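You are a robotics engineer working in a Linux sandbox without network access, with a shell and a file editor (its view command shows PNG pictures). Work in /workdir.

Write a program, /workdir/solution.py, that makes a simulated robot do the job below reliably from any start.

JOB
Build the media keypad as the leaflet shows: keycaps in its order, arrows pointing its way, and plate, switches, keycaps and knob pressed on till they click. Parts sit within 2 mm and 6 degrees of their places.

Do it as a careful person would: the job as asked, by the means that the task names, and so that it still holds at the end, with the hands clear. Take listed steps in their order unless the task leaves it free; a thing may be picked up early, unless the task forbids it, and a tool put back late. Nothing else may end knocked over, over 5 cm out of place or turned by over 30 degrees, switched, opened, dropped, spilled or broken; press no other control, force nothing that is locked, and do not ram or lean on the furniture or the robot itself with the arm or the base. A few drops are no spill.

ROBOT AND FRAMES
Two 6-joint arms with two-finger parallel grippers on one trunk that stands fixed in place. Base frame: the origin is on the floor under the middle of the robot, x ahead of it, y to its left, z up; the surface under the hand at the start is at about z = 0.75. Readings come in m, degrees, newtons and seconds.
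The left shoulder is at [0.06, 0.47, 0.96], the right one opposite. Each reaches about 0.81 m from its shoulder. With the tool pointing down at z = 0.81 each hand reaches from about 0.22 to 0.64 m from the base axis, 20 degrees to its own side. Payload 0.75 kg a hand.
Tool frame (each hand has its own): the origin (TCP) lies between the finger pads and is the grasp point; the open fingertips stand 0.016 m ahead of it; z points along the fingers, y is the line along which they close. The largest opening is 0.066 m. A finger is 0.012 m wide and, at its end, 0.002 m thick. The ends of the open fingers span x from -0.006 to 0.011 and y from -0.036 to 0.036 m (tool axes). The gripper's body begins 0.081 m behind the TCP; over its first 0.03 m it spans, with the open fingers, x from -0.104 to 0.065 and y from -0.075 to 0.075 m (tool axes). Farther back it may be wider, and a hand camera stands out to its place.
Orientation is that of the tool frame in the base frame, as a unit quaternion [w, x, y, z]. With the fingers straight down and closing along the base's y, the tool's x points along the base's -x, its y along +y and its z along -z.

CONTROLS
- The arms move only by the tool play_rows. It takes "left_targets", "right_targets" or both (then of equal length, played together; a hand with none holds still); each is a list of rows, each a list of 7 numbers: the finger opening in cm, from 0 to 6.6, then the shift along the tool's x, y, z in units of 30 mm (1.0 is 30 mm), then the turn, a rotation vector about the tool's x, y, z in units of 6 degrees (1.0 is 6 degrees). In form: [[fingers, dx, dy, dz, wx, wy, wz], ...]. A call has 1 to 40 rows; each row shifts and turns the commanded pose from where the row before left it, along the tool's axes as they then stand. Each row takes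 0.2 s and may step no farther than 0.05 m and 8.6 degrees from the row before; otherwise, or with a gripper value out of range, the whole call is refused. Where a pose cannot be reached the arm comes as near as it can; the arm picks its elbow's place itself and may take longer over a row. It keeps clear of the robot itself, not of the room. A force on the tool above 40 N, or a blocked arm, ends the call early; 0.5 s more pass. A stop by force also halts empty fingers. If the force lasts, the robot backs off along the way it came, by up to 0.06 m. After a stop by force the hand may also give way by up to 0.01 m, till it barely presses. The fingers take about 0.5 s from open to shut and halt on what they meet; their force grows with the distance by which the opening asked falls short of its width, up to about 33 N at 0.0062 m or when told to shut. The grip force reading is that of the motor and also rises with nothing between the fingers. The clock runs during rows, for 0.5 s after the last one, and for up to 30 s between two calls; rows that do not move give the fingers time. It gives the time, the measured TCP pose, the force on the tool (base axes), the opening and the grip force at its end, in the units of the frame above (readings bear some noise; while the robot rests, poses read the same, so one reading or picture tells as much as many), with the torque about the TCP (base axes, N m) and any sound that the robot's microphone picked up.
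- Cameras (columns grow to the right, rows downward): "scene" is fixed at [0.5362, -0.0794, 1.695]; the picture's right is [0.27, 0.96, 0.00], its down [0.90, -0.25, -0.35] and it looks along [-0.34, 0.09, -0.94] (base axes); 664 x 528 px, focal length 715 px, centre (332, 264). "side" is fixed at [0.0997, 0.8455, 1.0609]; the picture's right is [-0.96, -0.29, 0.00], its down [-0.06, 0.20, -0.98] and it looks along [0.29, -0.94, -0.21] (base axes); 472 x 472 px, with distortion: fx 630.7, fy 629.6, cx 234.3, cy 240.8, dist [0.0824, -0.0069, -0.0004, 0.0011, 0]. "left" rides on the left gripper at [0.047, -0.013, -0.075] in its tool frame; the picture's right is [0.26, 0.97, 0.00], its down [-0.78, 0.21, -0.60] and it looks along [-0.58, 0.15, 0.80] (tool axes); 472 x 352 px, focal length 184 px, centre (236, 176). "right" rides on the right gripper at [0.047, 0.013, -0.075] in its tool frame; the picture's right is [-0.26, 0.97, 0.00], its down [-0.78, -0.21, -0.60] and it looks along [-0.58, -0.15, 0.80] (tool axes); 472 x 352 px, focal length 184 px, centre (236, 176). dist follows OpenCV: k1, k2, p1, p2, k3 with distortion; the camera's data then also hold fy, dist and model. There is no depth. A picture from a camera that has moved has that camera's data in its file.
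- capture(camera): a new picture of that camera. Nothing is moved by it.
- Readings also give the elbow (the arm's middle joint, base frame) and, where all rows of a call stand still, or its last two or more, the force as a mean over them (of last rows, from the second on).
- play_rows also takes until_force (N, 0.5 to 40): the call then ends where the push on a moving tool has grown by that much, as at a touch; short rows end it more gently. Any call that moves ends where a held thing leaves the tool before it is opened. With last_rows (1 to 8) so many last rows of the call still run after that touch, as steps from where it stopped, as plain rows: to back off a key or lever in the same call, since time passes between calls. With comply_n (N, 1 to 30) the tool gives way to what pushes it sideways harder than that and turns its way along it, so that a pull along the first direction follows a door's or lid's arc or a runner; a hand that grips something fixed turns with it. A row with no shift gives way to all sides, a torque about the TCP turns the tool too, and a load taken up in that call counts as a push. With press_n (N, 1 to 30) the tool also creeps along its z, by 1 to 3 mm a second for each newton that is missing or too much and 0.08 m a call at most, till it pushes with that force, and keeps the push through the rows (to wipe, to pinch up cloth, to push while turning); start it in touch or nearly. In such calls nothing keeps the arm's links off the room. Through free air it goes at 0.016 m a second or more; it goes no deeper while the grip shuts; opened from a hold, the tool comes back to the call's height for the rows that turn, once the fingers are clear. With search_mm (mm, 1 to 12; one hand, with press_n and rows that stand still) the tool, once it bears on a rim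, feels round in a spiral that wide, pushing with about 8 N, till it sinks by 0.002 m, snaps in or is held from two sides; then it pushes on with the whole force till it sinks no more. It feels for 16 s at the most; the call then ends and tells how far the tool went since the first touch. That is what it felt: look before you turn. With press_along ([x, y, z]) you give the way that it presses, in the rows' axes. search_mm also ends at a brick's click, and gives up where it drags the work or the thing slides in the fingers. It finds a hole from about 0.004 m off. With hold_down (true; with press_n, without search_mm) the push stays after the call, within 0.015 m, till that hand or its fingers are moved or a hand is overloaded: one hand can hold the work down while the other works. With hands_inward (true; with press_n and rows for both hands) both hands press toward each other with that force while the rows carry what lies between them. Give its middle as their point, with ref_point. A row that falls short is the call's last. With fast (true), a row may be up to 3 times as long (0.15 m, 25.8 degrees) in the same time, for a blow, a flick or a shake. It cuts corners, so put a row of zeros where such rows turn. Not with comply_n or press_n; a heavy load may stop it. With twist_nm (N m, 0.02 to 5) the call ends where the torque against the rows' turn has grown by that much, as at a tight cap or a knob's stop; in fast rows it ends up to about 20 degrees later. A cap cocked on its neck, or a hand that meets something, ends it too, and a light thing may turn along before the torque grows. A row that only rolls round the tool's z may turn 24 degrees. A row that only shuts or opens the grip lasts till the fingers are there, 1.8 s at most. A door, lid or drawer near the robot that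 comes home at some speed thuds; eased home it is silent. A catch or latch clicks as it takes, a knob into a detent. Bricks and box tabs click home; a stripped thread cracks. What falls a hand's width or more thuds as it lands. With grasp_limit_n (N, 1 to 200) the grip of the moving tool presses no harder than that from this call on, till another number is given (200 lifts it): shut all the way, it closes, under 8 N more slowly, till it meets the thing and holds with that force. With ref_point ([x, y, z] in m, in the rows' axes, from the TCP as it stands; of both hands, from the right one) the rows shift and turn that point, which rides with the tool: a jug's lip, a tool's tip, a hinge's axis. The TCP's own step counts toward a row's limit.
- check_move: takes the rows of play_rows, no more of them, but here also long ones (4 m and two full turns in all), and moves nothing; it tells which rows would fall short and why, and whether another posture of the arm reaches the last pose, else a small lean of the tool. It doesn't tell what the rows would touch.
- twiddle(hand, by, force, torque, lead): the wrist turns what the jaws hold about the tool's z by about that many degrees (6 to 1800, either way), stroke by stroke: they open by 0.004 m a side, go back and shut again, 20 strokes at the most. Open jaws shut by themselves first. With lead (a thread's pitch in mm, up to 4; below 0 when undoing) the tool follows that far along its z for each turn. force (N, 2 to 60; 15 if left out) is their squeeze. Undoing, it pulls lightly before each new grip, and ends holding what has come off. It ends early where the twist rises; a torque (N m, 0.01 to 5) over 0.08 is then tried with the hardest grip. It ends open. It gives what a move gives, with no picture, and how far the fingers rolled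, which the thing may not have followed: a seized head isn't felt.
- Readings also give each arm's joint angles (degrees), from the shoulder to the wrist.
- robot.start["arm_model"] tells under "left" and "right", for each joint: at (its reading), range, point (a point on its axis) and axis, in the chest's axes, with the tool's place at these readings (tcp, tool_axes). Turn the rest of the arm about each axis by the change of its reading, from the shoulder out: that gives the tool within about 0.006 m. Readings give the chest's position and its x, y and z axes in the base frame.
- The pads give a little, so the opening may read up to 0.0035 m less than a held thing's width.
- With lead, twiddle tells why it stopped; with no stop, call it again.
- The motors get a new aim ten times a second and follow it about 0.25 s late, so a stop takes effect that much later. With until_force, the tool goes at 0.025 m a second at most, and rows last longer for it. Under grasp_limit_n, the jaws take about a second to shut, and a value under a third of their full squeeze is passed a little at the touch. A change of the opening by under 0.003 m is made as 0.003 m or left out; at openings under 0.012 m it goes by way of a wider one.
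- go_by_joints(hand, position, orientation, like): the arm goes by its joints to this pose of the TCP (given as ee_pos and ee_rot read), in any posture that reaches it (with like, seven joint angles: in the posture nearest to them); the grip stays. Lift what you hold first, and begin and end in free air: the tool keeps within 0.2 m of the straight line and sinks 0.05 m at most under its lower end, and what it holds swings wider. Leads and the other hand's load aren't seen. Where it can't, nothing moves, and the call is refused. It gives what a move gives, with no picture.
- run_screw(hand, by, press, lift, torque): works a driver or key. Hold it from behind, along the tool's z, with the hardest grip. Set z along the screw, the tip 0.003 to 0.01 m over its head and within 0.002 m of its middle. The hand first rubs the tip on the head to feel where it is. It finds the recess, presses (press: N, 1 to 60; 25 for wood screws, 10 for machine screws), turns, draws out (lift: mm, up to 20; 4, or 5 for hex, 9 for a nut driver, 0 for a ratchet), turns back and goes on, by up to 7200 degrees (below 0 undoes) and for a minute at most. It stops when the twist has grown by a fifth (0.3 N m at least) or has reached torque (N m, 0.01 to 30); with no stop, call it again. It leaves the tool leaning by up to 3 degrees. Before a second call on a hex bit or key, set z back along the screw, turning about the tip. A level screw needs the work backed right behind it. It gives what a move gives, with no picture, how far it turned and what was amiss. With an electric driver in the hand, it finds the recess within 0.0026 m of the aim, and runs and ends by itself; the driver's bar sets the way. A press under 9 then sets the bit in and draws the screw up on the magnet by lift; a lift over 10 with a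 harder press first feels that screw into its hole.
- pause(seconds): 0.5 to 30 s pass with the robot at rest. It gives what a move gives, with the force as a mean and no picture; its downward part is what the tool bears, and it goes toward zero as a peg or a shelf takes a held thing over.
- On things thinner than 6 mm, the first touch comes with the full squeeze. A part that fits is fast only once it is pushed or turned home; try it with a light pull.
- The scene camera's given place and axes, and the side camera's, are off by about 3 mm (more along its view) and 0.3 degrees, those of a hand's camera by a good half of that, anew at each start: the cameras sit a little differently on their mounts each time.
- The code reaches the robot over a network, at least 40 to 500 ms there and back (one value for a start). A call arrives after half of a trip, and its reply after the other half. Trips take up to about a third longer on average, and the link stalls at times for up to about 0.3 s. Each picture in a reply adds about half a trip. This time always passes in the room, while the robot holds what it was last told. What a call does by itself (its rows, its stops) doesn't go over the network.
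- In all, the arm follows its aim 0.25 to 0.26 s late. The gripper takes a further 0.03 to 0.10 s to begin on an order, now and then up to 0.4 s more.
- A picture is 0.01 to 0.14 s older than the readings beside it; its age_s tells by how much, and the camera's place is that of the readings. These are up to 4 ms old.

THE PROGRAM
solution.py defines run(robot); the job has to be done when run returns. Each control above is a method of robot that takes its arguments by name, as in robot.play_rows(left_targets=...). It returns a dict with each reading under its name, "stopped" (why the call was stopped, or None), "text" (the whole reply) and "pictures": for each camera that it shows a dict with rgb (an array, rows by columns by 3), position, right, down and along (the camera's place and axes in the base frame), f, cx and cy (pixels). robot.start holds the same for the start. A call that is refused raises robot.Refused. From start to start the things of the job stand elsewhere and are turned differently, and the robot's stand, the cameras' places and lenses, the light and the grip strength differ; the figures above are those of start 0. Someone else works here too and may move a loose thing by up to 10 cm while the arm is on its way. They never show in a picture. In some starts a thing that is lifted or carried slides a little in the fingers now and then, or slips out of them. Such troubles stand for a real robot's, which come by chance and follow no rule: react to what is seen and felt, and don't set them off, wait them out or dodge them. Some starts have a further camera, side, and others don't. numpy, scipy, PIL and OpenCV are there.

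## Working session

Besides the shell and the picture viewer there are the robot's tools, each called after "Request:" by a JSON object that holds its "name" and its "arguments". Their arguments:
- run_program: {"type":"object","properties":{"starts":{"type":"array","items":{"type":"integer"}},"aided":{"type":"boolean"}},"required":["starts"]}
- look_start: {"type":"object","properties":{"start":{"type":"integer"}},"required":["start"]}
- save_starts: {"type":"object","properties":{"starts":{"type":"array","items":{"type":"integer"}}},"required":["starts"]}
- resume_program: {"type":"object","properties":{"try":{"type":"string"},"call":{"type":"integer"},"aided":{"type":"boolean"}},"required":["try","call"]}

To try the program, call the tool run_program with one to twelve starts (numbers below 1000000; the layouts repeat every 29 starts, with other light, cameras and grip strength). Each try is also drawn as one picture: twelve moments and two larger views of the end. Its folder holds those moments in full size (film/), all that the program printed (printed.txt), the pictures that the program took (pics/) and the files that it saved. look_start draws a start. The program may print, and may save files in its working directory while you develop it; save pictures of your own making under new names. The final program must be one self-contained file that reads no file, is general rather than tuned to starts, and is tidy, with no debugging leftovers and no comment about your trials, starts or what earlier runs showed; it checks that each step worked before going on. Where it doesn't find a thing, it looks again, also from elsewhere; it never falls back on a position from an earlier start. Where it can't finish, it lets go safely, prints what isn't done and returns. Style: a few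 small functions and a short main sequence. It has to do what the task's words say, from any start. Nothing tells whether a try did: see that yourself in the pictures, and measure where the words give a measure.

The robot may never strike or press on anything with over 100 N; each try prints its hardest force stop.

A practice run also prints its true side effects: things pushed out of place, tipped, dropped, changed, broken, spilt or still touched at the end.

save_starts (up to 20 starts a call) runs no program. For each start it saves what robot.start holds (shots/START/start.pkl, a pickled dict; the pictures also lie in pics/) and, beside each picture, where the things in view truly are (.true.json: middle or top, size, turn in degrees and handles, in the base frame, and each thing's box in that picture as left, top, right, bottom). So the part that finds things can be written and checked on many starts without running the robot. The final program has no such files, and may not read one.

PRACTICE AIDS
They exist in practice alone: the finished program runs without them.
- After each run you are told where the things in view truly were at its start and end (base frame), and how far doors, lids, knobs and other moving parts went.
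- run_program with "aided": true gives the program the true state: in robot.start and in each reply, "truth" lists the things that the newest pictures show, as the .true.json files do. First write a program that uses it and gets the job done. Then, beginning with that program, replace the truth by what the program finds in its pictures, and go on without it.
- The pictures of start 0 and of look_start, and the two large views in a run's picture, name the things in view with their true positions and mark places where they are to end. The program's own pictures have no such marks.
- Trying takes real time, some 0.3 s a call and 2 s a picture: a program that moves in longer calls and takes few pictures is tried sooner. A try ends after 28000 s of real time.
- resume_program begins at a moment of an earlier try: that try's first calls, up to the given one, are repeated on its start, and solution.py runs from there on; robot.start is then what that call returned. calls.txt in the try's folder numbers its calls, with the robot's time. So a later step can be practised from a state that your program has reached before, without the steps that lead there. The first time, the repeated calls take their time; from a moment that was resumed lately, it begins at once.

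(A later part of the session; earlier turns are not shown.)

```bash
cd /workdir; wc -l src/*; cat src/l_build.py
```

```text
  122 src/a_base.py
  166 src/b_shapes.py
  135 src/c_view.py
  186 src/d_arm.py
   70 src/e_room.py
   84 src/f_bench.py
   34 src/g_cal.py
  152 src/h_parts.py
  176 src/i_bench.py
  130 src/j_plan.py
  163 src/k_handle.py
  355 src/l_build.py
 1773 total
# ---------------------------------------------------------------- moving the long parts

CIRCUIT_SEAT, PLATE_SEAT, PLATE_REST, PIN_TOP = 19.2, 20.6, 21.5, 25
ASIDE = np.array([(0, 0)] * 5 + [(size * x, size * y) for size in (0.8, 1.6) for x, y in ((1, 0), (-1, 0), (0, 1), (0, -1))]) * MM


def lower(arm, goal, entry):
    """Lowers the held part, which meets its counterpart `entry` mm above the goal; gives by how many mm it misses."""
    arm.settle(raised(goal, entry + 2.5), -Z)
    for height in np.linspace(entry - 2, -1, 2 if entry < 8 else 4):
        arm.slide(raised(goal, height), 1.5 * MM)
        miss = (arm.pose - goal)[:3, 3] / MM
        if miss[2] > height + 5:
            break
    return miss


def look_along(bench, part, tool, height):
    """A picture of the whole length of a long part, with the hand turned as `tool` is if that can be."""
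    arm, level = bench.use(bench.left), flat(*carry(part.pose, np.median(part.edges[:, 2]) * Z), yaw_of(part.pose))
    offsets, faults = np.array([[-38, 25], [-18, 40], [2, 10]]), np.array([[0, 8], [4, 10], [8, 16]])     # along it and across
    poses = np.array([level @ QUARTER_TURNS[i] @ gripping(height, x=x[i % 2]) for x in offsets for i in range(4)])
    arm.grip, relief = 62 * MM, bench.relief()
    costs = effort(arm, poses, relief, arm.grip) - 20 * poses[:, :3, 0] @ tool[:3, 0] + np.tile(faults, 2).ravel()
    if costs.min() == np.inf:
        raise Trouble(f"the left hand cannot get over the {part.name}")
    travel(arm, poses[np.argmin(costs)], relief)
    return arm.look()


def measure_big(bench, part, tool):
    view = look_along(bench, part, tool, 30)
    (pose, quality), (_, reversed_quality) = [locate(view, part.edges, guess, (3, 3, 1, 0.3, 0.6, 1)) for guess in part.pose @ HALF_TURNS]
    if quality < max(0.3, reversed_quality - 0.08):
        part.lost = True
        raise Trouble(f"the {part.name} is no longer where it was")
    part.pose = pose


def fit_leaning(bench, part, guess, eye):
    """Looks closely at a part whose height and tilt a view from afar left open; gives how well it fits, and its pose."""
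    part.pose, ray = guess, eye - guess[:3, 3]
    view = look_along(bench, part, guess, 50)
    height, roll, pitch = np.mgrid[-5:26:5, -15:16:15, -12:13:4].reshape(3, -1)
    guesses = shift(np.outer(height, ray / ray[2] * MM)) @ guess @ turn(np.c_[roll, pitch, 0 * roll] * DEG)
    fits = [refine([view], part.edges, each @ half_turn, (2, 2, 2, 5, 2, 1.5)) for each in guesses for half_turn in HALF_TURNS]
    pose, quality = max(fits, key=lambda fit: fit[1])
    return quality + 0.3 * part.painted(view, part.paint_in(view, bench.board), pose), pose


def find_big(bench, part):
    """Finds a long part that fell or was moved: roughly from afar, then with the hand camera."""
    fits = [(0, part.pose)]
    for view in overviews(bench, [bench.left]):
        for guess in bench.spot_big(view, part):
            with suppress(Trouble):
                fits.append(fit_leaning(bench, part, guess, view.pose[:3, 3]))
            score, part.pose = max(fits, key=lambda fit: fit[0])
            if score > 0.8 - 0.05 * len(fits):
                part.lost = False
                return
    raise Trouble(f"the {part.name} is not to be found")


def measure_held_big(arm):
    """Brings the pose of the held long part up to date; it may have swung about the fingertips."""
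    arm.check_hold()
    view, fits = arm.look(), []
    for swing in (0, -6, 6, -12, 12, -18, 18, -25, 25):
        guess = arm.pose @ shift(FINGERTIP) @ about(Y, swing * DEG) @ shift(-FINGERTIP) @ arm.held
        pose, quality = locate(view, arm.part.edges, guess, (2.5, 1, 1.5, 1, 2, 1))
        fits.append((quality - 0.05 * bool(swing), pose))
        if quality > 0.45:
            break
    arm.held = inv(arm.pose) @ max(fits, key=lambda fit: fit[0])[1]


def lay_down(bench, part, place, entry=6):
    """Lays the held long part on the place, trying again a little aside where it catches."""
    arm = bench.left
    travel(arm, raised(place @ inv(arm.held), 25), bench.relief(without=part))
    for aside in ASIDE:
        arm.slide(raised(place @ inv(arm.held), entry + 7))
        measure_held_big(arm)
        goal = place @ shift([*aside, 0]) @ inv(arm.held)
        if lower(arm, goal, entry)[2] < entry / 2 + 0.5:
            break
    arm.release()
    part.pose, part.lost = place, False
    arm.slide(backed(goal, 35))


def take_big(bench, part, places, base=None, by_handle=False, off_middle=0):
    """Lifts a long part for the handiest of these places, which lie on the part `base` if one is given; gives that place."""
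    arm, frame, steps = bench.left, lambda: base.pose if base else np.eye(4), np.arange(-2, 3)
    x, width, hold = part.handle if by_handle else (0, part.width, part.hold)
    if by_handle:
        grasps = shift(x * MM * X) @ QUARTER_TURNS[1::2] @ gripping(hold, 10 * steps[:, None] * DEG)
    else:
        grasps = HALF_TURNS @ shift(15 * steps[:, None, None] * MM * X) @ gripping(hold)
    grasps = grasps.reshape(-1, 4, 4)
    costs = effort(arm, raised(part.pose @ grasps, 5), bench.relief(without=part), (width + 12) * MM).clip(0, 99)
    costs += strain(arm, part.pose @ grasps) + (np.repeat(steps, 2) - off_middle * np.sign(-grasps[:, 0, 0])) ** 2
    costs = costs + strain(arm, frame() @ places[:, None] @ grasps)
    if costs.min() == np.inf:
        raise Trouble(f"the left hand cannot get at the {part.name}")
    place, grasp = np.unravel_index(np.argmin(costs), costs.shape)
    place, grasp = places[place], grasps[grasp]
    if base:
        measure_big(bench, base, base.pose @ place @ grasp)
    measure_big(bench, part, part.pose @ grasp)
    arm.grip, goal = (width + 12) * MM, part.pose @ grasp
    travel(arm, backed(goal, APPROACH), bench.relief())
    arm.slide(backed(goal, 16))
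    arm.settle(backed(goal, 10), goal[:3, 2], MM)
    arm.slide(goal, 3 * MM)
    part.lost = True
    arm.take(part, part.pose, width, np.array([x, 0, hold + 2]) * MM)
    arm.slide(raised(arm.pose, 40))
    return frame() @ place


def too_far(bench, poses):
    """By how many mm the keypad at these poses would lie beyond where the left hand works well."""
    return np.maximum(gap(carry(poses, at_height(oblong(110, 1), 0)), bench.left.shoulder).max(-1) / MM - 520, 0)


def handy_places(bench):
    """A clear place for the keypad within good reach, either way round, and as near as may be to where it is."""
    pose = bench.keypad.pose
    x, y, yaw = np.mgrid[-200:100:8, -70:71:8, 0:180:15].reshape(3, -1)
    places = np.vstack([[flat(*pose[:2, 3], MAT_Z, yaw_of(pose))], bench.board @ shift(np.c_[x, y, 0 * x] * MM) @ about(Z, yaw * DEG)])
    body = carry(places, at_height(np.vstack([along_outline(oblong(160, y), 8) for y in (1, 24, 46)]), 1))
    room = bench.relief(without=bench.keypad).room(body)
    costs = too_far(bench, places) / 5 + 16 * np.exp(-room / 3) + gap(places[:, :3, 3], pose[:3, 3]) / (50 * MM)
    costs[1:] += 999 * ((room < 2) | (off_board(bench.board, body).max(1) > 0))[1:]
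    return places[np.argmin(costs)] @ HALF_TURNS


def draw_keypad_near(bench):
    keypad = bench.keypad
    if too_far(bench, keypad.pose) > 40:
        places = handy_places(bench)
        if too_far(bench, places[0]) < too_far(bench, keypad.pose) - 10:
            lay_down(bench, keypad, take_big(bench, keypad, places))


def tip_off(bench, off_middle):
    """Tilts the keypad to both sides, low over the mat, so that whatever lies loose on it slides off."""
    arm, keypad = bench.left, bench.keypad
    place = take_big(bench, keypad, handy_places(bench), off_middle=off_middle)
    relief = bench.relief(without=keypad)
    x, y, height, yaw = np.mgrid[-200:201:25, -20:21:20, 70:101:15, 0:360:30].reshape(4, -1)
    spots = carry(bench.board, np.c_[x, y, height] * MM)
    apart = gap(spots[:, None], carry(place, keypad.corners)).min(1) / MM
    for side in (-1, 1):
        points = np.vstack([hand_points(arm.width), carry(arm.held, keypad.corners)])
        poses = pointing_down(spots, yaw * DEG) @ about(X, side * np.array([[0], [25], [50], [70]]) * DEG)
        q = arm.joints_for(poses)
        able = ((q > LOWEST + np.array([0, 0, 32, 0, 30, 0]) * DEG) & (q < HIGHEST) & (abs(q - q[0]) < 2)).all((0, 2))
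        able[able] = (relief.room(carry(raised(poses[1:, able], -12), points)) >= 3).all(0)
        best = np.argmax(999 * able + np.minimum(apart, 110) - height - abs(x) / 5 - abs(y) / 2)
        if able[best]:
            travel(arm, poses[0, best], relief)
            arm.play(arm.aim_for(q[[1, 2, 3, 3, 3, 3, 3, 3, 2, 1, 0], best]))
            measure_held_big(arm)
    lay_down(bench, keypad, place)
    bench.survey()


def back_on_stands(bench, part):
    if not part.on_stands():
        lay_down(bench, part, take_big(bench, part, part.home @ HALF_TURNS, by_handle=True))


def put_on_pins(bench, part, base, places, entry):
    """Takes the part from its stands and lays it over the case's pins, at one of these places on the base."""
    place = take_big(bench, part, places, base)
    lay_down(bench, part, place, entry)
    measure_big(bench, part, bench.left.pose)
    if not part.lies_at(place):
        raise Trouble(f"the {part.name} does not lie on its pins")


# ---------------------------------------------------------------- building the keypad

def push_till_click(arm, most):
    """Pushes down harder and harder till it clicks, with up to about `most` newtons; gives the lowest z of the tool."""
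    rest, clicks, levels = arm.joints, arm.clicks, [arm.pose[2, 3]]
    with suppress(Stopped):
        for force in range(14, most + 1, 6):
            if arm.clicks == clicks and np.ptp(levels) < 7 * MM:
                arm.push(rest, force, 3)
                levels.append(arm.pose[2, 3])
    arm.push(rest, 0)
    return min(levels)


def press_on(arm, top, width):
    """Presses on this spot till it clicks, with the fingertips this far apart; gives how many mm below it they got."""
    poses, clicks = top @ HALF_TURNS @ gripping(0), arm.clicks
    goal = poses[np.argmin(abs(arm.joints_for(poses) - arm.joints).max(1))]
    arm.slide(raised(goal, 14))
    arm.set_grip(width * MM)
    arm.settle(raised(goal, 7), -Z)
    arm.slide(goal, 2 * MM)
    lowest = push_till_click(arm, 56) if arm.clicks == clicks else arm.pose[2, 3]
    arm.slide(raised(goal, 20))
    return (goal[2, 3] - lowest) / MM


def lifted(edges, height, x=0):
    return edges + np.pad([x * MM, 0, height * MM], (0, 10))


def fit_circuit_board(bench):
    back_on_stands(bench, bench.circuit)
    draw_keypad_near(bench)
    put_on_pins(bench, bench.circuit, bench.keypad, raised(HALF_TURNS, CIRCUIT_SEAT), PIN_TOP - CIRCUIT_SEAT)


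def fit_plate(bench):
    arm, (plate, circuit, keypad) = bench.left, bench.big
    if not arm.clicks:
        back_on_stands(bench, plate)
        measure_big(bench, circuit, arm.pose)
        if not circuit.lies_at(raised(keypad.pose @ HALF_TURNS, CIRCUIT_SEAT)):
            fit_circuit_board(bench)
        put_on_pins(bench, plate, circuit, raised(HALF_TURNS[:1], PLATE_REST - CIRCUIT_SEAT), PIN_TOP - PLATE_REST)
        press_on(arm, raised(plate.pose, 5), 28)
    if not arm.clicks:
        raise Trouble("the plate did not click")
    keypad.name, keypad.pose, keypad.edges = "keypad", raised(plate.pose, -PLATE_REST), lifted(PLATE_EDGES, PLATE_SEAT)
    keypad.blocks += [(oblong(160, 46), PLATE_SEAT + 5), (disc(16, KNOB_X), CIRCUIT_SEAT + 20)]
    bench.big = [keypad]


def line_up(bench, seat, goal):
    """Holds the part over its seat and looks at both; gives a better goal for the tool."""
    arm, keypad = bench.left, bench.keypad
    arm.slide(raised(goal, arm.part.entry + 6))
    view = arm.look()
    measure_held(arm, view)
    view.hide(carry(inv(arm.true_mount()) @ arm.held, arm.part.corners))
    pose, quality = locate(view, keypad.edges, keypad.pose, (2, 2, 0.5, 0.4, 0.4, 1), keypad.pose @ seat)
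    if quality < 0.25:
        keypad.lost = True
        raise Trouble("the keypad is no longer where it was")
    keypad.pose = pose
    for tool in seated_tools(bench, seat):
        if tool[:3, 0] @ goal[:3, 0] > 0.8:
            return tool
    raise Trouble(f"the {arm.part.name} has turned in the fingers")


def insert(bench, seat, goal):
    """Pushes the held part into its seat till it clicks, trying again a little aside where it catches."""
    arm, keypad, kind, at_first = bench.left, bench.keypad, bench.left.part, bench.left.clicks
    travel(arm, raised(goal, kind.entry + 20), bench.relief(without=keypad))
    for aside in ASIDE:
        goal, clicks = line_up(bench, seat, goal), arm.clicks
        *beside, above = lower(arm, shift(rotate(keypad.pose, np.r_[aside, 0])) @ goal, kind.entry)
        if above < 3.5 and np.hypot(*beside) < 2 or arm.clicks > clicks:
            break
    else:
        raise Trouble(f"the {kind.name} would not go in")
    if arm.clicks == clicks:
        push_till_click(arm, 32)
    arm.release()
    arm.slide(raised(goal, 22))
    if arm.clicks == clicks:
        press_on(arm, raised(keypad.pose @ seat, kind.top), kind.width - 10)
    if arm.clicks == at_first:
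        raise Trouble(f"the {kind.name} did not click")


def put_right(bench, kind, seat):
    """Clears the keypad of loose parts. If one has stayed in the seat, presses it home; tells whether one has."""
    arm, keypad = bench.left, bench.keypad
    bench.tips += 1
    tip_off(bench, np.sign(seat[0, 3]) * (-1) ** bench.tips)
    measure_big(bench, keypad, keypad.pose @ gripping(0))
    clicks, depth = arm.clicks, press_on(arm, raised(keypad.pose @ seat, kind.top), kind.width - 10)
    return arm.clicks > clicks or -2 < depth < 3


def fit_small(bench, kind, x):
    keypad, seat = bench.keypad, shift(np.array([x, 0, kind.seat]) * MM)
    draw_keypad_near(bench)
    try:
        if bench.wary:
            find(bench, kind, sum(KEY_X >= x) if kind is SWITCH else 1)
        bench.wary = False
        insert(bench, seat, fetch(bench, kind, seat))
    except Missing:
        if not put_right(bench, kind, seat):
            raise
    own = lifted(kind.edges, kind.seat, x)
    covered = (abs(keypad.edges[:, :2] / MM - [x, 0]) < kind.width / 2 + 0.5).all(1)
    keypad.edges = np.vstack([keypad.edges[~covered], own[own[:, 2] > (PLATE_SEAT + 5.1) * MM]])
    keypad.blocks.append((oblong(kind.width, x=x), kind.seat + kind.corners[:, 2].max() / MM))


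# ---------------------------------------------------------------- the whole job

def free_hands(bench):
    """Lifts both hands clear and puts down what they hold."""
    for arm in bench.arms:
        if arm.part and not arm.holds():
            arm.release()
        arm.slide(raised(arm.pose, 30))
        if isinstance(arm.part, Big):
            lay_down(bench, arm.part, arm.part.pose)
        elif arm.part:
            set_down(bench, arm)


def recover(bench):
    bench.wary = True
    free_hands(bench)
    for part in bench.big:
        if part.lost:
            find_big(bench, part)
    bench.survey()


def attempt(bench, step, arguments, tries=8):
    """Does the step; after any trouble it frees the hands, looks at everything anew and tries again."""
    for tried in range(1, tries + 1):
        try:
            if tried > 1 and step is not Bench.get_ready:
                recover(bench)
            return step(bench, *arguments)
        except Trouble:
            if tried == tries:
                raise


def run(robot):
    bench = Bench(robot)
    steps = [("finding the parts", Bench.get_ready), ("the circuit board", fit_circuit_board), ("the plate", fit_plate)]
    steps += [(f"switch {number}", fit_small, SWITCH, x) for number, x in enumerate(KEY_X, 1)]
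    steps += [(f"the {kind.name}", fit_small, kind, x) for kind, x in zip(KEYCAPS + [KNOB], [*KEY_X, KNOB_X])]
    for done, (_, step, *arguments) in enumerate(steps):
        try:
            attempt(bench, step, arguments)
        except Trouble as trouble:
            print(f"Stopped, as {trouble}. Not done:", ", ".join(name for name, *_ in steps[done:]))
            if not done:
                return
            with suppress(Trouble):
                free_hands(bench)
            break
    with suppress(Trouble):
        bench.park(*bench.arms)
```

```bash
cd /workdir; cat src/k_handle.py
```

```text
# ---------------------------------------------------------------- looking at small parts and moving them

def look_at(bench, arm, point, distance, earlier=()):
    """A view of the point with the fingers this far from it, from another side than the earlier views."""
    relief = bench.relief()
    yaw, lean = np.mgrid[0:360:15, -40:41:20].reshape(2, -1) * DEG
    poses = np.concatenate([pointing_down(point, yaw, lean) @ shift(np.array([x, 0, -distance]) * MM) for x in (-8, -45)])
    sights = unit((poses @ arm.true_mount())[:, :3, 3] - point)
    cost = abs(arm.joints_for(poses) - arm.joints).max(1) + 100 * ~arm.reaches(poses) + np.repeat([0, 4], len(yaw))
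    cost -= relief.room(carry(raised(poses, -10), hand_points(45 * MM)))
    cost += 8 * np.maximum(0, np.arccos(sights[:, 2]) - (45 if earlier else 25) * DEG)
    for view in earlier:
        cost += 8 * np.maximum(0, 35 * DEG - np.arccos(np.clip(sights @ unit(view.pose[:3, 3] - point), -1, 1)))
    arm.grip = 45 * MM
    travel(arm, poses[np.argmin(cost)], relief)
    return arm.look()


def inspect(bench, thing):
    """Finds out what the thing is and how it lies, or strikes it from the list."""
    left, right = [gap(thing.point, arm.shoulder) for arm in bench.arms]
    arm = bench.use(bench.left if left < max(0.58, right) else bench.right)
    floors = [bench.board] + [raised(bench.board, 6.2)] * bench.over_rack(thing.point)
    views = [bench.note_loose(look_at(bench, arm, thing.point, 50), thing.point)]
    while thing in bench.loose and len(views) < 4:
        views.append(bench.note_loose(look_at(bench, arm, thing.point, 50, views), thing.point))
        found = [reading for floor in floors for reading in readings(views, floor, thing.point, [thing.kind] if thing.kind else KINDS)]
        for kind in {kind for _, kind, _ in found if PROPPED in kind.rests}:
            found += propped_readings(views, bench.board, thing.point, kind)
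        score, kind, pose = max(found, key=lambda reading: reading[0], default=(0, None, None))
        if score < 0.3:
            break
        rivals = [rival for rival, other, lie in found
                  if other is not kind or lie[:3, 2] @ pose[:3, 2] < 0.95 or abs(lie[2, 3] - pose[2, 3]) > 4 * MM]
        if len(views) == 4 or score > max(rivals, default=0) + 0.1:
            thing.kind, thing.pose, thing.point = kind, pose, centre(kind, pose)
            return
    bench.loose = [other for other in bench.loose if other is not thing]


def overviews(bench, arms):
    """Pictures of the whole table, each searched for loose parts: the scene camera's, then those of these hands."""
    yield bench.survey()
    for arm in arms:
        for x, y in itertools.product((-230, -100, 30) if arm is bench.left else (290, 160), (-55, 55)):
            yield bench.note_loose(look_at(bench, bench.use(arm), carry(bench.board, np.array([x, y, 0]) * MM), 100))


def find(bench, kind, count=1):
    """A loose part of this kind whose pose is known. It looks on till it has seen `count` of them."""
    for _ in itertools.chain([None], overviews(bench, bench.arms)):
        for _ in range(20):
            known, unknown = [[thing for thing in bench.loose if thing.kind is wanted] for wanted in (kind, None)]
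            if len(known) >= count and known[-1].pose is not None:
                return known[-1]
            if len(known) >= count:
                inspect(bench, known[-1])
            elif unknown:               # glare can hide a colour, so it may be any of them
                inspect(bench, max(unknown, key=lambda thing: resemblance(kind, thing.paints)))
    raise Missing(f"a {kind.name} is missing")


def measure_held(arm, view):
    """Brings the pose of the held small part up to date from this picture."""
    arm.check_hold()
    kind, guess = arm.part, arm.pose @ arm.held
    frame = moved_to(arm.pose, centre(kind, guess))
    pose, quality = locate(view, kind.edges, guess, (1.5, 0.7, 1, 2, 4, 2), frame)
    if quality < 0.3:
        fits = [locate(view, kind.edges, frame @ about(Y, angle * DEG) @ inv(frame) @ guess, (3, 1, 2, 3, 6, 3), frame) for angle in (-20, 0, 20)]
        pose, _ = max(fits + [(pose, quality + 0.05)], key=lambda fit: fit[1])
    contrast = mark_contrast([view], kind, [pose])
    contrast[0] += 0.25
    arm.held = inv(arm.pose) @ pose @ kind.aliases[np.argmax(contrast)]


def reach_for(bench, arm, thing, grasp, width):
    """Puts the open fingers around the part; gives the part's pose as it was seen last."""
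    arm.grip = width + 10 * MM
    travel(bench.use(arm), backed(thing.pose @ grasp, APPROACH), bench.relief())
    view = bench.note_loose(arm.look(), thing.point)
    pose, quality = locate(view, thing.kind.edges, thing.pose, (2.5, 2.5, 0.2, 1, 1, 3), shift(thing.point))
    if quality < 0.15 or thing not in bench.loose:
        raise Trouble(f"the {thing.kind.name} is no longer where it was")
    arm.grip, goal = width, pose @ grasp
    arm.slide(backed(goal, 15), 5 * MM)
    arm.settle(backed(goal, 12), goal[:3, 2], MM)
    arm.slide(goal, 3 * MM)
    if np.linalg.norm((goal - arm.pose)[:3, 3]) > 1.2 * MM:
        arm.play([arm.aim + np.clip(arm.joints_for(goal) - arm.joints, -0.5 * DEG, 0.5 * DEG)])
    bench.loose.remove(thing)
    return pose


def pick_up(bench, arm, thing, grasp):
    kind = thing.kind
    arm.take(kind, reach_for(bench, arm, thing, grasp, opening(kind)), kind.width, kind.middle * MM * Z)
    arm.slide(raised(backed(arm.pose, 10), 20))
    measure_held(arm, arm.look())


def set_down(bench, arm):
    """Sets the held part down on a free spot, turned as far toward upright as the hand can; gives it as a loose thing."""
    kind, held, relief = arm.part, arm.held, bench.relief()
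    slant = np.arctan2(held[0, 2], -held[2, 2]) / DEG
    tool = Regrasps(bench, kind, relief).best_placing(bench.arms.index(arm), slant)
    pose = grounded(kind, shift(tool[:3, 3] - centre(kind, tool @ held)) @ tool @ held, MAT_Z)
    goal = pose @ inv(held)
    travel(arm, raised(backed(goal, 12), 12), relief)
    arm.slide(backed(goal, 10))
    arm.settle(backed(goal, 6), goal[:3, 2], MM)
    arm.check_hold()
    arm.slide(backed(goal, -1), 2 * MM)
    arm.release()
    bench.loose.append(Thing(centre(kind, pose), None, kind))
    arm.slide(backed(goal, APPROACH))
    return bench.loose[-1]


def move_into_the_open(bench, thing, arm, grasp, width):
    """Carries a hemmed-in part to a free spot as it lies."""
    pose = reach_for(bench, arm, thing, grasp, width)
    arm.set_grip(0)
    level = flat(*centre(thing.kind, pose), np.arctan2(-arm.pose[0, 1], arm.pose[1, 1]))
    width, corners = max(arm.width / MM, 9), carry(inv(level) @ pose, thing.kind.corners)
    arm.take(replace(thing.kind, width=width, middle=0, rests=(0,), corners=corners), level, width, corners.mean(0))
    arm.slide(raised(backed(arm.pose, 10), 20))
    set_down(bench, arm).kind = thing.kind


def make_room(bench, thing, worth):
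    """Moves the part, or else a neighbour, into the open if that takes less effort than `worth`; tells whether it did."""
    near = sorted(bench.loose, key=lambda other: gap(other.point, thing.point))
    for other in [other for other in near if gap(other.point, thing.point) < 45 * MM]:
        if other.pose is None:
            inspect(bench, other)
        if other not in bench.loose:
            return True
        arm, grasp, cost, width = choose_any_grasp(bench, other)
        if cost < worth:
            move_into_the_open(bench, other, arm, grasp, width)
            return True
    return False


def fetch(bench, kind, seat):
    """Gets a part of this kind upright into the left hand; gives the tool's pose that would seat it."""
    for moves in range(12):
        thing = find(bench, kind)
        arm, grasp, cost = choose_grasp(bench, thing, bench.keypad.pose @ seat, 3 * moves)
        if cost > 18 + 3 * moves and make_room(bench, thing, cost - 6):
            continue
        if cost == np.inf:
            raise Missing(f"no hand can get at the {kind.name}")
        pick_up(bench, arm, thing, grasp)
        if arm is bench.left and carry(inv(arm.held), FINGERTIP)[2] / MM > kind.hold - 3.5:
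            tools = [tool for tool in seated_tools(bench, seat) if strain(arm, tool) < np.inf]
            if tools:
                return min(tools, key=lambda tool: strain(arm, tool))
        set_down(bench, arm)
    raise Trouble(f"the {kind.name} would not come upright")
```

```bash
cd /workdir; cat src/d_arm.py src/e_room.py
```

```text
# ---------------------------------------------------------------- the arms

UPPER_ARM, FOREARM, HAND = np.array([0.0595, 0, 0.3]), 0.3, 0.1997
LOWEST = np.array([-170, -100, 28, -120, 14, -170]) * DEG
HIGHEST = np.array([170, 66, 170, 120, 122, 170]) * DEG
SAG = np.array([0, -0.95, -0.55, 0, 0, 0]) * DEG
FRICTION = np.array([0.28, 0.62, 0.36, 0.13, 0.1, 0.28]) * DEG
USUAL_LEAD = np.array([SAG - FRICTION, SAG + FRICTION])     # of the aim, for joints that turn down and up
STIFFNESS = np.array([43, 265, 227, 10.4, 37.1, 10.4])
FINGERTIP = np.array([3.5, 0, 16]) * MM
ERROR_SPREAD = np.r_[np.array([1, 1, 1, 2.5, 2.5, 3]) * DEG, [2 * MM] * 3, [0.15 * DEG] * 3, 6 * MM, 6 * MM, 2 * MM]


def finger_corners(side, width):
    """The corners of one finger in the tool frame."""
    profile = [(-1.5, 0, 16), (8.5, 0, 16), (-1.5, 2.5, 16), (8.5, 2.5, 16), (-22, 5, -40), (31, 5, -36),
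               (-20, 31, -42), (21, 28, -38), (-22, 5, -80), (24, 5, -80), (-22, 33, -80), (33, 33, -55)]
    return (np.array(profile) * MM + [0, width / 2, 0]) * [1, side, 1]


def rows_needed(poses):
    """Into how many rows the way through these evenly spaced poses has to be split."""
    steps = inv(poses[:-1]) @ poses[1:]
    sizes = np.linalg.norm(steps[:, :3, 3], axis=1) / (45 * MM), np.linalg.norm(rotation_vector(steps), axis=1) / (8 * DEG)
    return int(np.max(sizes) * len(steps)) + 1


class Arm:
    """One arm. Its poses are true ones: the readings corrected by the errors that `calibrate` finds."""

    def __init__(self, robot, side):
        self.robot, self.side = robot, side
        model = robot.start["arm_model"][side]
        self.shoulder = np.add(model["point"][1], robot.start["chest position"])
        self.handed = np.sign(model["axis"][0][2])
        self.error = np.zeros(15)           # joint offsets, camera mount, shift against the board
        self.lead = USUAL_LEAD
        self.read(robot.start)
        self.aim, self.grip, self.clicks = self.joints.copy(), self.width, 0
        self.part, self.held, self.span = None, None, 0     # what is in the hand, its pose there, and its width
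        self.mount = inv(self.forward(self.joints)) @ camera_pose(robot.start["pictures"][side])

    def forward(self, q):
        a = np.moveaxis(q, -1, 0)
        return (shift(self.shoulder) @ about(Z, a[0]) @ about(Y, a[1]) @ shift(UPPER_ARM) @ about(Y, a[2])
                @ shift(FOREARM * Z) @ about(Z, a[3]) @ about(Y, a[4]) @ shift(HAND * Z) @ about(Z, a[5]))

    def inverse(self, pose):
        x, y, z = np.moveaxis(pose[..., :3, 3] - HAND * pose[..., :3, 2] - self.shoulder, -1, 0)
        upper, crank = np.linalg.norm(UPPER_ARM), np.arctan2(UPPER_ARM[0], UPPER_ARM[2])
        bend = np.arccos(np.clip((x * x + y * y + z * z - upper ** 2 - FOREARM ** 2) / (2 * upper * FOREARM), -1, 1))
        swing = np.arctan2(y, x)
        pitch = np.arctan2(np.hypot(x, y), z) - np.arctan2(FOREARM * np.sin(bend), upper + FOREARM * np.cos(bend))
        wrist = about(Y, -pitch - bend) @ about(Z, -swing) @ pose
        return np.stack([swing, pitch - crank, bend + crank, np.arctan2(wrist[..., 1, 2], wrist[..., 0, 2]),
                         tilt_of(wrist), np.arctan2(wrist[..., 2, 1], -wrist[..., 2, 0])], -1)

    def true_pose(self, q, error=None):
        error = self.error if error is None else error
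        return shift(error[12:]) @ self.forward(q + error[:6])

    def true_mount(self, error=None):
        error = self.error if error is None else error
        return shift(error[6:9]) @ self.mount @ turn(error[9:12])

    def joints_for(self, pose):
        return self.inverse(shift(-self.error[12:]) @ pose) - self.error[:6]

    def reaches(self, pose):
        q = self.joints_for(pose)
        return ((q > LOWEST) & (q < HIGHEST)).all(-1)

    @property
    def pose(self):
        return self.true_pose(self.joints)

    def read(self, reply):
        w, *xyz = reply[self.side + "_ee_rot"]
        self.joints = self.inverse(shift(reply[self.side + "_ee_pos"]) @ turn(Rotation.from_quat([*xyz, w]).as_rotvec()))
        self.width, self.force = reply[self.side + "_width"], np.array(reply[self.side + "_wrist_force"])
        self.reply = reply

    def snap(self):
        """A picture of the hand camera, and the joints at which it was taken."""
        picture = self.robot.capture(camera=self.side)["pictures"][self.side]
        return picture, self.joints

    def view(self, picture, q):
        fingers = [carry(inv(self.true_mount()), finger_corners(side, self.width)) for side in (-1, 1)]
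        return View(picture, self.true_pose(q) @ self.true_mount(), fingers)

    def look(self):
        return self.view(*self.snap())

    def aim_for(self, q, sense=0):
        """The aim that brings the joints to q against weight and friction, when they turn in this sense (-1 to 1)."""
        reach = gap(backed(self.forward(q), HAND / MM)[..., :3, 3], self.shoulder)
        load = 1 + np.multiply.outer((reach - 0.4) / 0.55, [0, 1, 1, 0, 0, 0])
        return q + load * (self.lead.mean(0) + sense * (self.lead[1] - self.lead[0]) / 2)

    def order(self, control, aim, **arguments):
        """Calls one of the robot's controls that leaves the joints with this aim."""
        try:
            reply = control(**arguments)
        except self.robot.Refused as refusal:
            raise Declined(f"the {self.side} arm refused a move: {refusal}")
        self.read(reply)
        self.clicks += any(sound in reply["text"] for sound in ("snap", "click"))
        self.aim = self.joints if reply["stopped"] else aim
        if reply["stopped"]:
            raise Stopped(f"the {self.side} arm was stopped: {reply['stopped']}")

    def swing(self, q):
        """Goes to these joint angles, all joints together."""
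        aim = self.aim_for(q)
        pose, d = self.forward(aim), aim / DEG * [self.handed, 1, 1, self.handed, 1, self.handed]
        *xyz, w = Rotation.from_matrix(pose[:3, :3]).as_quat()
        try:
            self.order(self.robot.go_by_joints, aim, hand=self.side, position=pose[:3, 3].tolist(), orientation=[w, *xyz],
                       like=[*d[:2], 0, *d[2:]])
        except Declined:
            self.play([aim])

    def play(self, aims):
        """Plays rows through these joint aims, with more rows between those that lie far apart."""
        path = [self.aim]
        for aim in aims:
            path += list(np.linspace(path[-1], aim, rows_needed(self.forward(np.linspace(path[-1], aim, 9))) + 1)[1:])
        for first in range(0, len(path) - 1, 40):
            poses = self.forward(np.array(path[first:first + 41]))
            steps = inv(poses[:-1]) @ poses[1:]
            rows = np.c_[np.full(len(steps), min(self.grip * 100, 6.6)), steps[:, :3, 3] / 0.03, rotation_vector(steps) / (6 * DEG)]
            self.order(self.robot.play_rows, path[first + len(steps)], **{self.side + "_targets": rows.tolist()})

    def slide(self, goal, step=15 * MM):
        """Goes straight to the goal."""
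        start = self.pose
        swivel, way = rotation_vector(goal @ inv(start)), goal[:3, 3] - start[:3, 3]
        count = int(np.clip(np.ceil(max(np.linalg.norm(way) / step, np.linalg.norm(swivel) / (6 * DEG))), 1, 39))
        share = np.linspace(0, 1, count + 1)[:, None]
        path = self.joints_for(moved_to(turn(share * swivel) @ start, start[:3, 3] + share * way))
        self.play(self.aim_for(path[1:], np.clip(np.diff(path, axis=0) * count / (0.1 * DEG), -1, 1)))

    def settle(self, goal, onward, within=0.7 * MM):
        """Comes to rest at the goal with each joint turning as it will on its way onward, and learns from each miss."""
        q = self.joints_for(goal)
        way = self.joints_for(moved_to(goal, goal[:3, 3] + 4.5 * MM * onward)) - q
        sense = np.sign(way + np.array([1, 0, 0, 1, 0, 1]) * 0.1 * DEG)
        back = q - 0.7 * way - sense * 0.25 * DEG
        for gain in (0.65, 0.5, 0.4, 0.3, 0.3, 0.3, 0.3, 0.3, 0.3):
            self.play([self.aim_for(back, -1.3 * sense)] * 2 + list(self.aim_for(np.linspace(back, q, 4)[1:], sense)))
            lead = self.lead + gain * np.clip(q - self.joints, -DEG, DEG) * np.where([sense < 0, sense > 0], 1, 0.3)
            self.lead = np.clip(lead, USUAL_LEAD - 1.5 * DEG, USUAL_LEAD + 1.5 * DEG)
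            miss = (goal - self.pose)[:3, 3]
            if np.linalg.norm(miss - 0.7 * (miss @ onward) * onward) < within:
                break

    def push(self, rest, force, rows=4):
        """Aims the soft joints past `rest` so that the fingertips press straight down with this force."""
        tips = carry(self.true_pose(rest + np.vstack([np.zeros(6), np.eye(6) * 1e-4])), FINGERTIP)
        aim = self.aim_for(rest) - force * (tips[1:, 2] - tips[0, 2]) / 1e-4 / STIFFNESS
        self.play(np.linspace(self.aim, aim, rows + 1)[1:])

    def set_grip(self, width):
        self.grip = width
        self.play([self.aim])

    def holds(self):
        return self.part is not None and self.span - 3.6 < self.width / MM < self.span + 1.5

    def check_hold(self):
        if not self.holds():
            raise Trouble(f"the {self.part.name} is not in the {self.side} hand as it should be")

    def take(self, part, pose, width, middle):
        """Shuts the fingers on a bit of the part that lies at this pose; they centre that bit between them."""
        self.set_grip(0)
        held = inv(self.pose) @ pose
        self.part, self.held, self.span = part, shift(-carry(held, middle) * Y) @ held, width
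        self.check_hold()

    def release(self):
        self.part = None
        self.set_grip((self.span + 11) * MM)


# ---------------------------------------------------------------- keeping clear of things

MARGINS = np.array([-2, 0, 1, 2, 3, 5, 8, 12])
LEAFLET_LEAN = 27 * DEG


def along_outline(outline, spacing):
    return np.vstack([np.linspace(a, b, int(np.linalg.norm(b - a) / spacing) + 1, endpoint=False)
                      for a, b in zip(outline, np.roll(outline, -1, 0))])


def hand_points(width):
    """Points all over a hand whose fingers stand `width` apart; those of its body lie a little outside it."""
    layers = []
    for z in (16, 12, 8, 4, 0, -7, -14, -22, -31, -40, -60):
        back, front, thick = [np.interp(z, (-40, -20, 16), sizes) for sizes in ((-22, -14, -1.5), (31, 16, 8.5), (31, 18, 2))]
        layers += [(oblong(front - back, thick, (front + back) / 2, side * (width / MM + thick) / 2), z, 9 - z / 2)
                   for side in (-1, 1)]
    for outline, levels in ((oblong(58, 158), (-77, -102)), (oblong(28, 56, 55), (-66, -92)),
                            (oblong(60, 70, -78), (-91, -138)), (disc(100, corners=12), (-130, -170, -220))):
        layers += [(outline, z, 16) for z in levels]
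    return np.vstack([at_height(along_outline(outline, max(spacing, 5)), z) for outline, z, spacing in layers])


class Relief:
    """How high things stand around the board, with their outlines widened by each of MARGINS (mm)."""

    ORIGIN = np.array([450, 600])

    def __init__(self, board, leaflet, blocks):
        self.to_board = inv(board)
        x, y = np.meshgrid(np.arange(-450, 600) * MM, np.arange(-600, 400) * MM)
        (ax, ay, _, a), (bx, by, _, b) = (inv(leaflet) @ board)[:2]
        behind, beside = bx * x + by * y + b, abs(ax * x + ay * y + a)
        height = (TABLE_Z + (beside < 0.215) * np.clip(behind / np.tan(LEAFLET_LEAN), 0, 0.27)).astype(np.float32)
        for pose, outline, top in blocks:
            cover = np.zeros(height.shape, np.uint8)
            cv2.fillConvexPoly(cover, self.cells(carry(pose, at_height(outline, 0))), 1)
            np.maximum(height, pose[2, 3] + top * MM, out=height, where=cover > 0)
        self.heights = {margin: (cv2.dilate if margin > 0 else cv2.erode)(height, cv2.getStructuringElement(
            cv2.MORPH_ELLIPSE if margin < 5 else cv2.MORPH_RECT, (2 * abs(margin) + 1,) * 2)) for margin in MARGINS}

    def cells(self, points):
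        return (carry(self.to_board, points)[..., :2] / MM + self.ORIGIN + 0.5).astype(np.int32)

    def tops(self, points, margins):
        column, row = np.moveaxis(self.cells(points).clip(0, [1049, 999]), -1, 0)
        return [self.heights[margin].take(row * 1050 + column) for margin in margins]

    def room(self, points):
        """The widest margin that each set of points keeps, or -9 where it runs into something."""
        return np.r_[-9, MARGINS][sum((points[..., 2] > top).all(-1) for top in self.tops(points, MARGINS))]


def travel(arm, goal, relief):
    """Takes the hand and what it holds to the goal, as low as is safe."""
    points, routes = hand_points(arm.grip), []
    if arm.part:
        points = np.vstack([hand_points(arm.width), carry(arm.held, arm.part.corners)])
    for rise, pull in ((0, 0), (15, 0), (35, 0), (35, 40), (70, 20), (70, 90), (120, 60), (120, 150)):
        lifted = [shift(rise * MM * Z + pull * MM * unit(arm.shoulder - pose[:3, 3])) @ pose for pose in (arm.pose, goal)]
        stops = np.clip([arm.joints, *arm.joints_for(np.array(lifted + [goal]))], LOWEST, HIGHEST)
        path = np.vstack([np.linspace(a, b, count) for a, b, count in zip(stops, stops[1:], (5, 30, 5))])
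        rooms = [relief.room(carry(arm.true_pose(path), points) - sag * MM * Z) for sag in (2, 12)]
        routes.append((np.sum((12 - np.array(rooms)) ** 2 * [[4], [1]]) + rise + pull, rise, stops))
    _, rise, stops = min(routes, key=lambda route: route[0])
    arm.play(arm.aim_for(stops[1 if rise else 3:]))
    arm.swing(stops[-1])                # rows add up small errors, and this clears them
```

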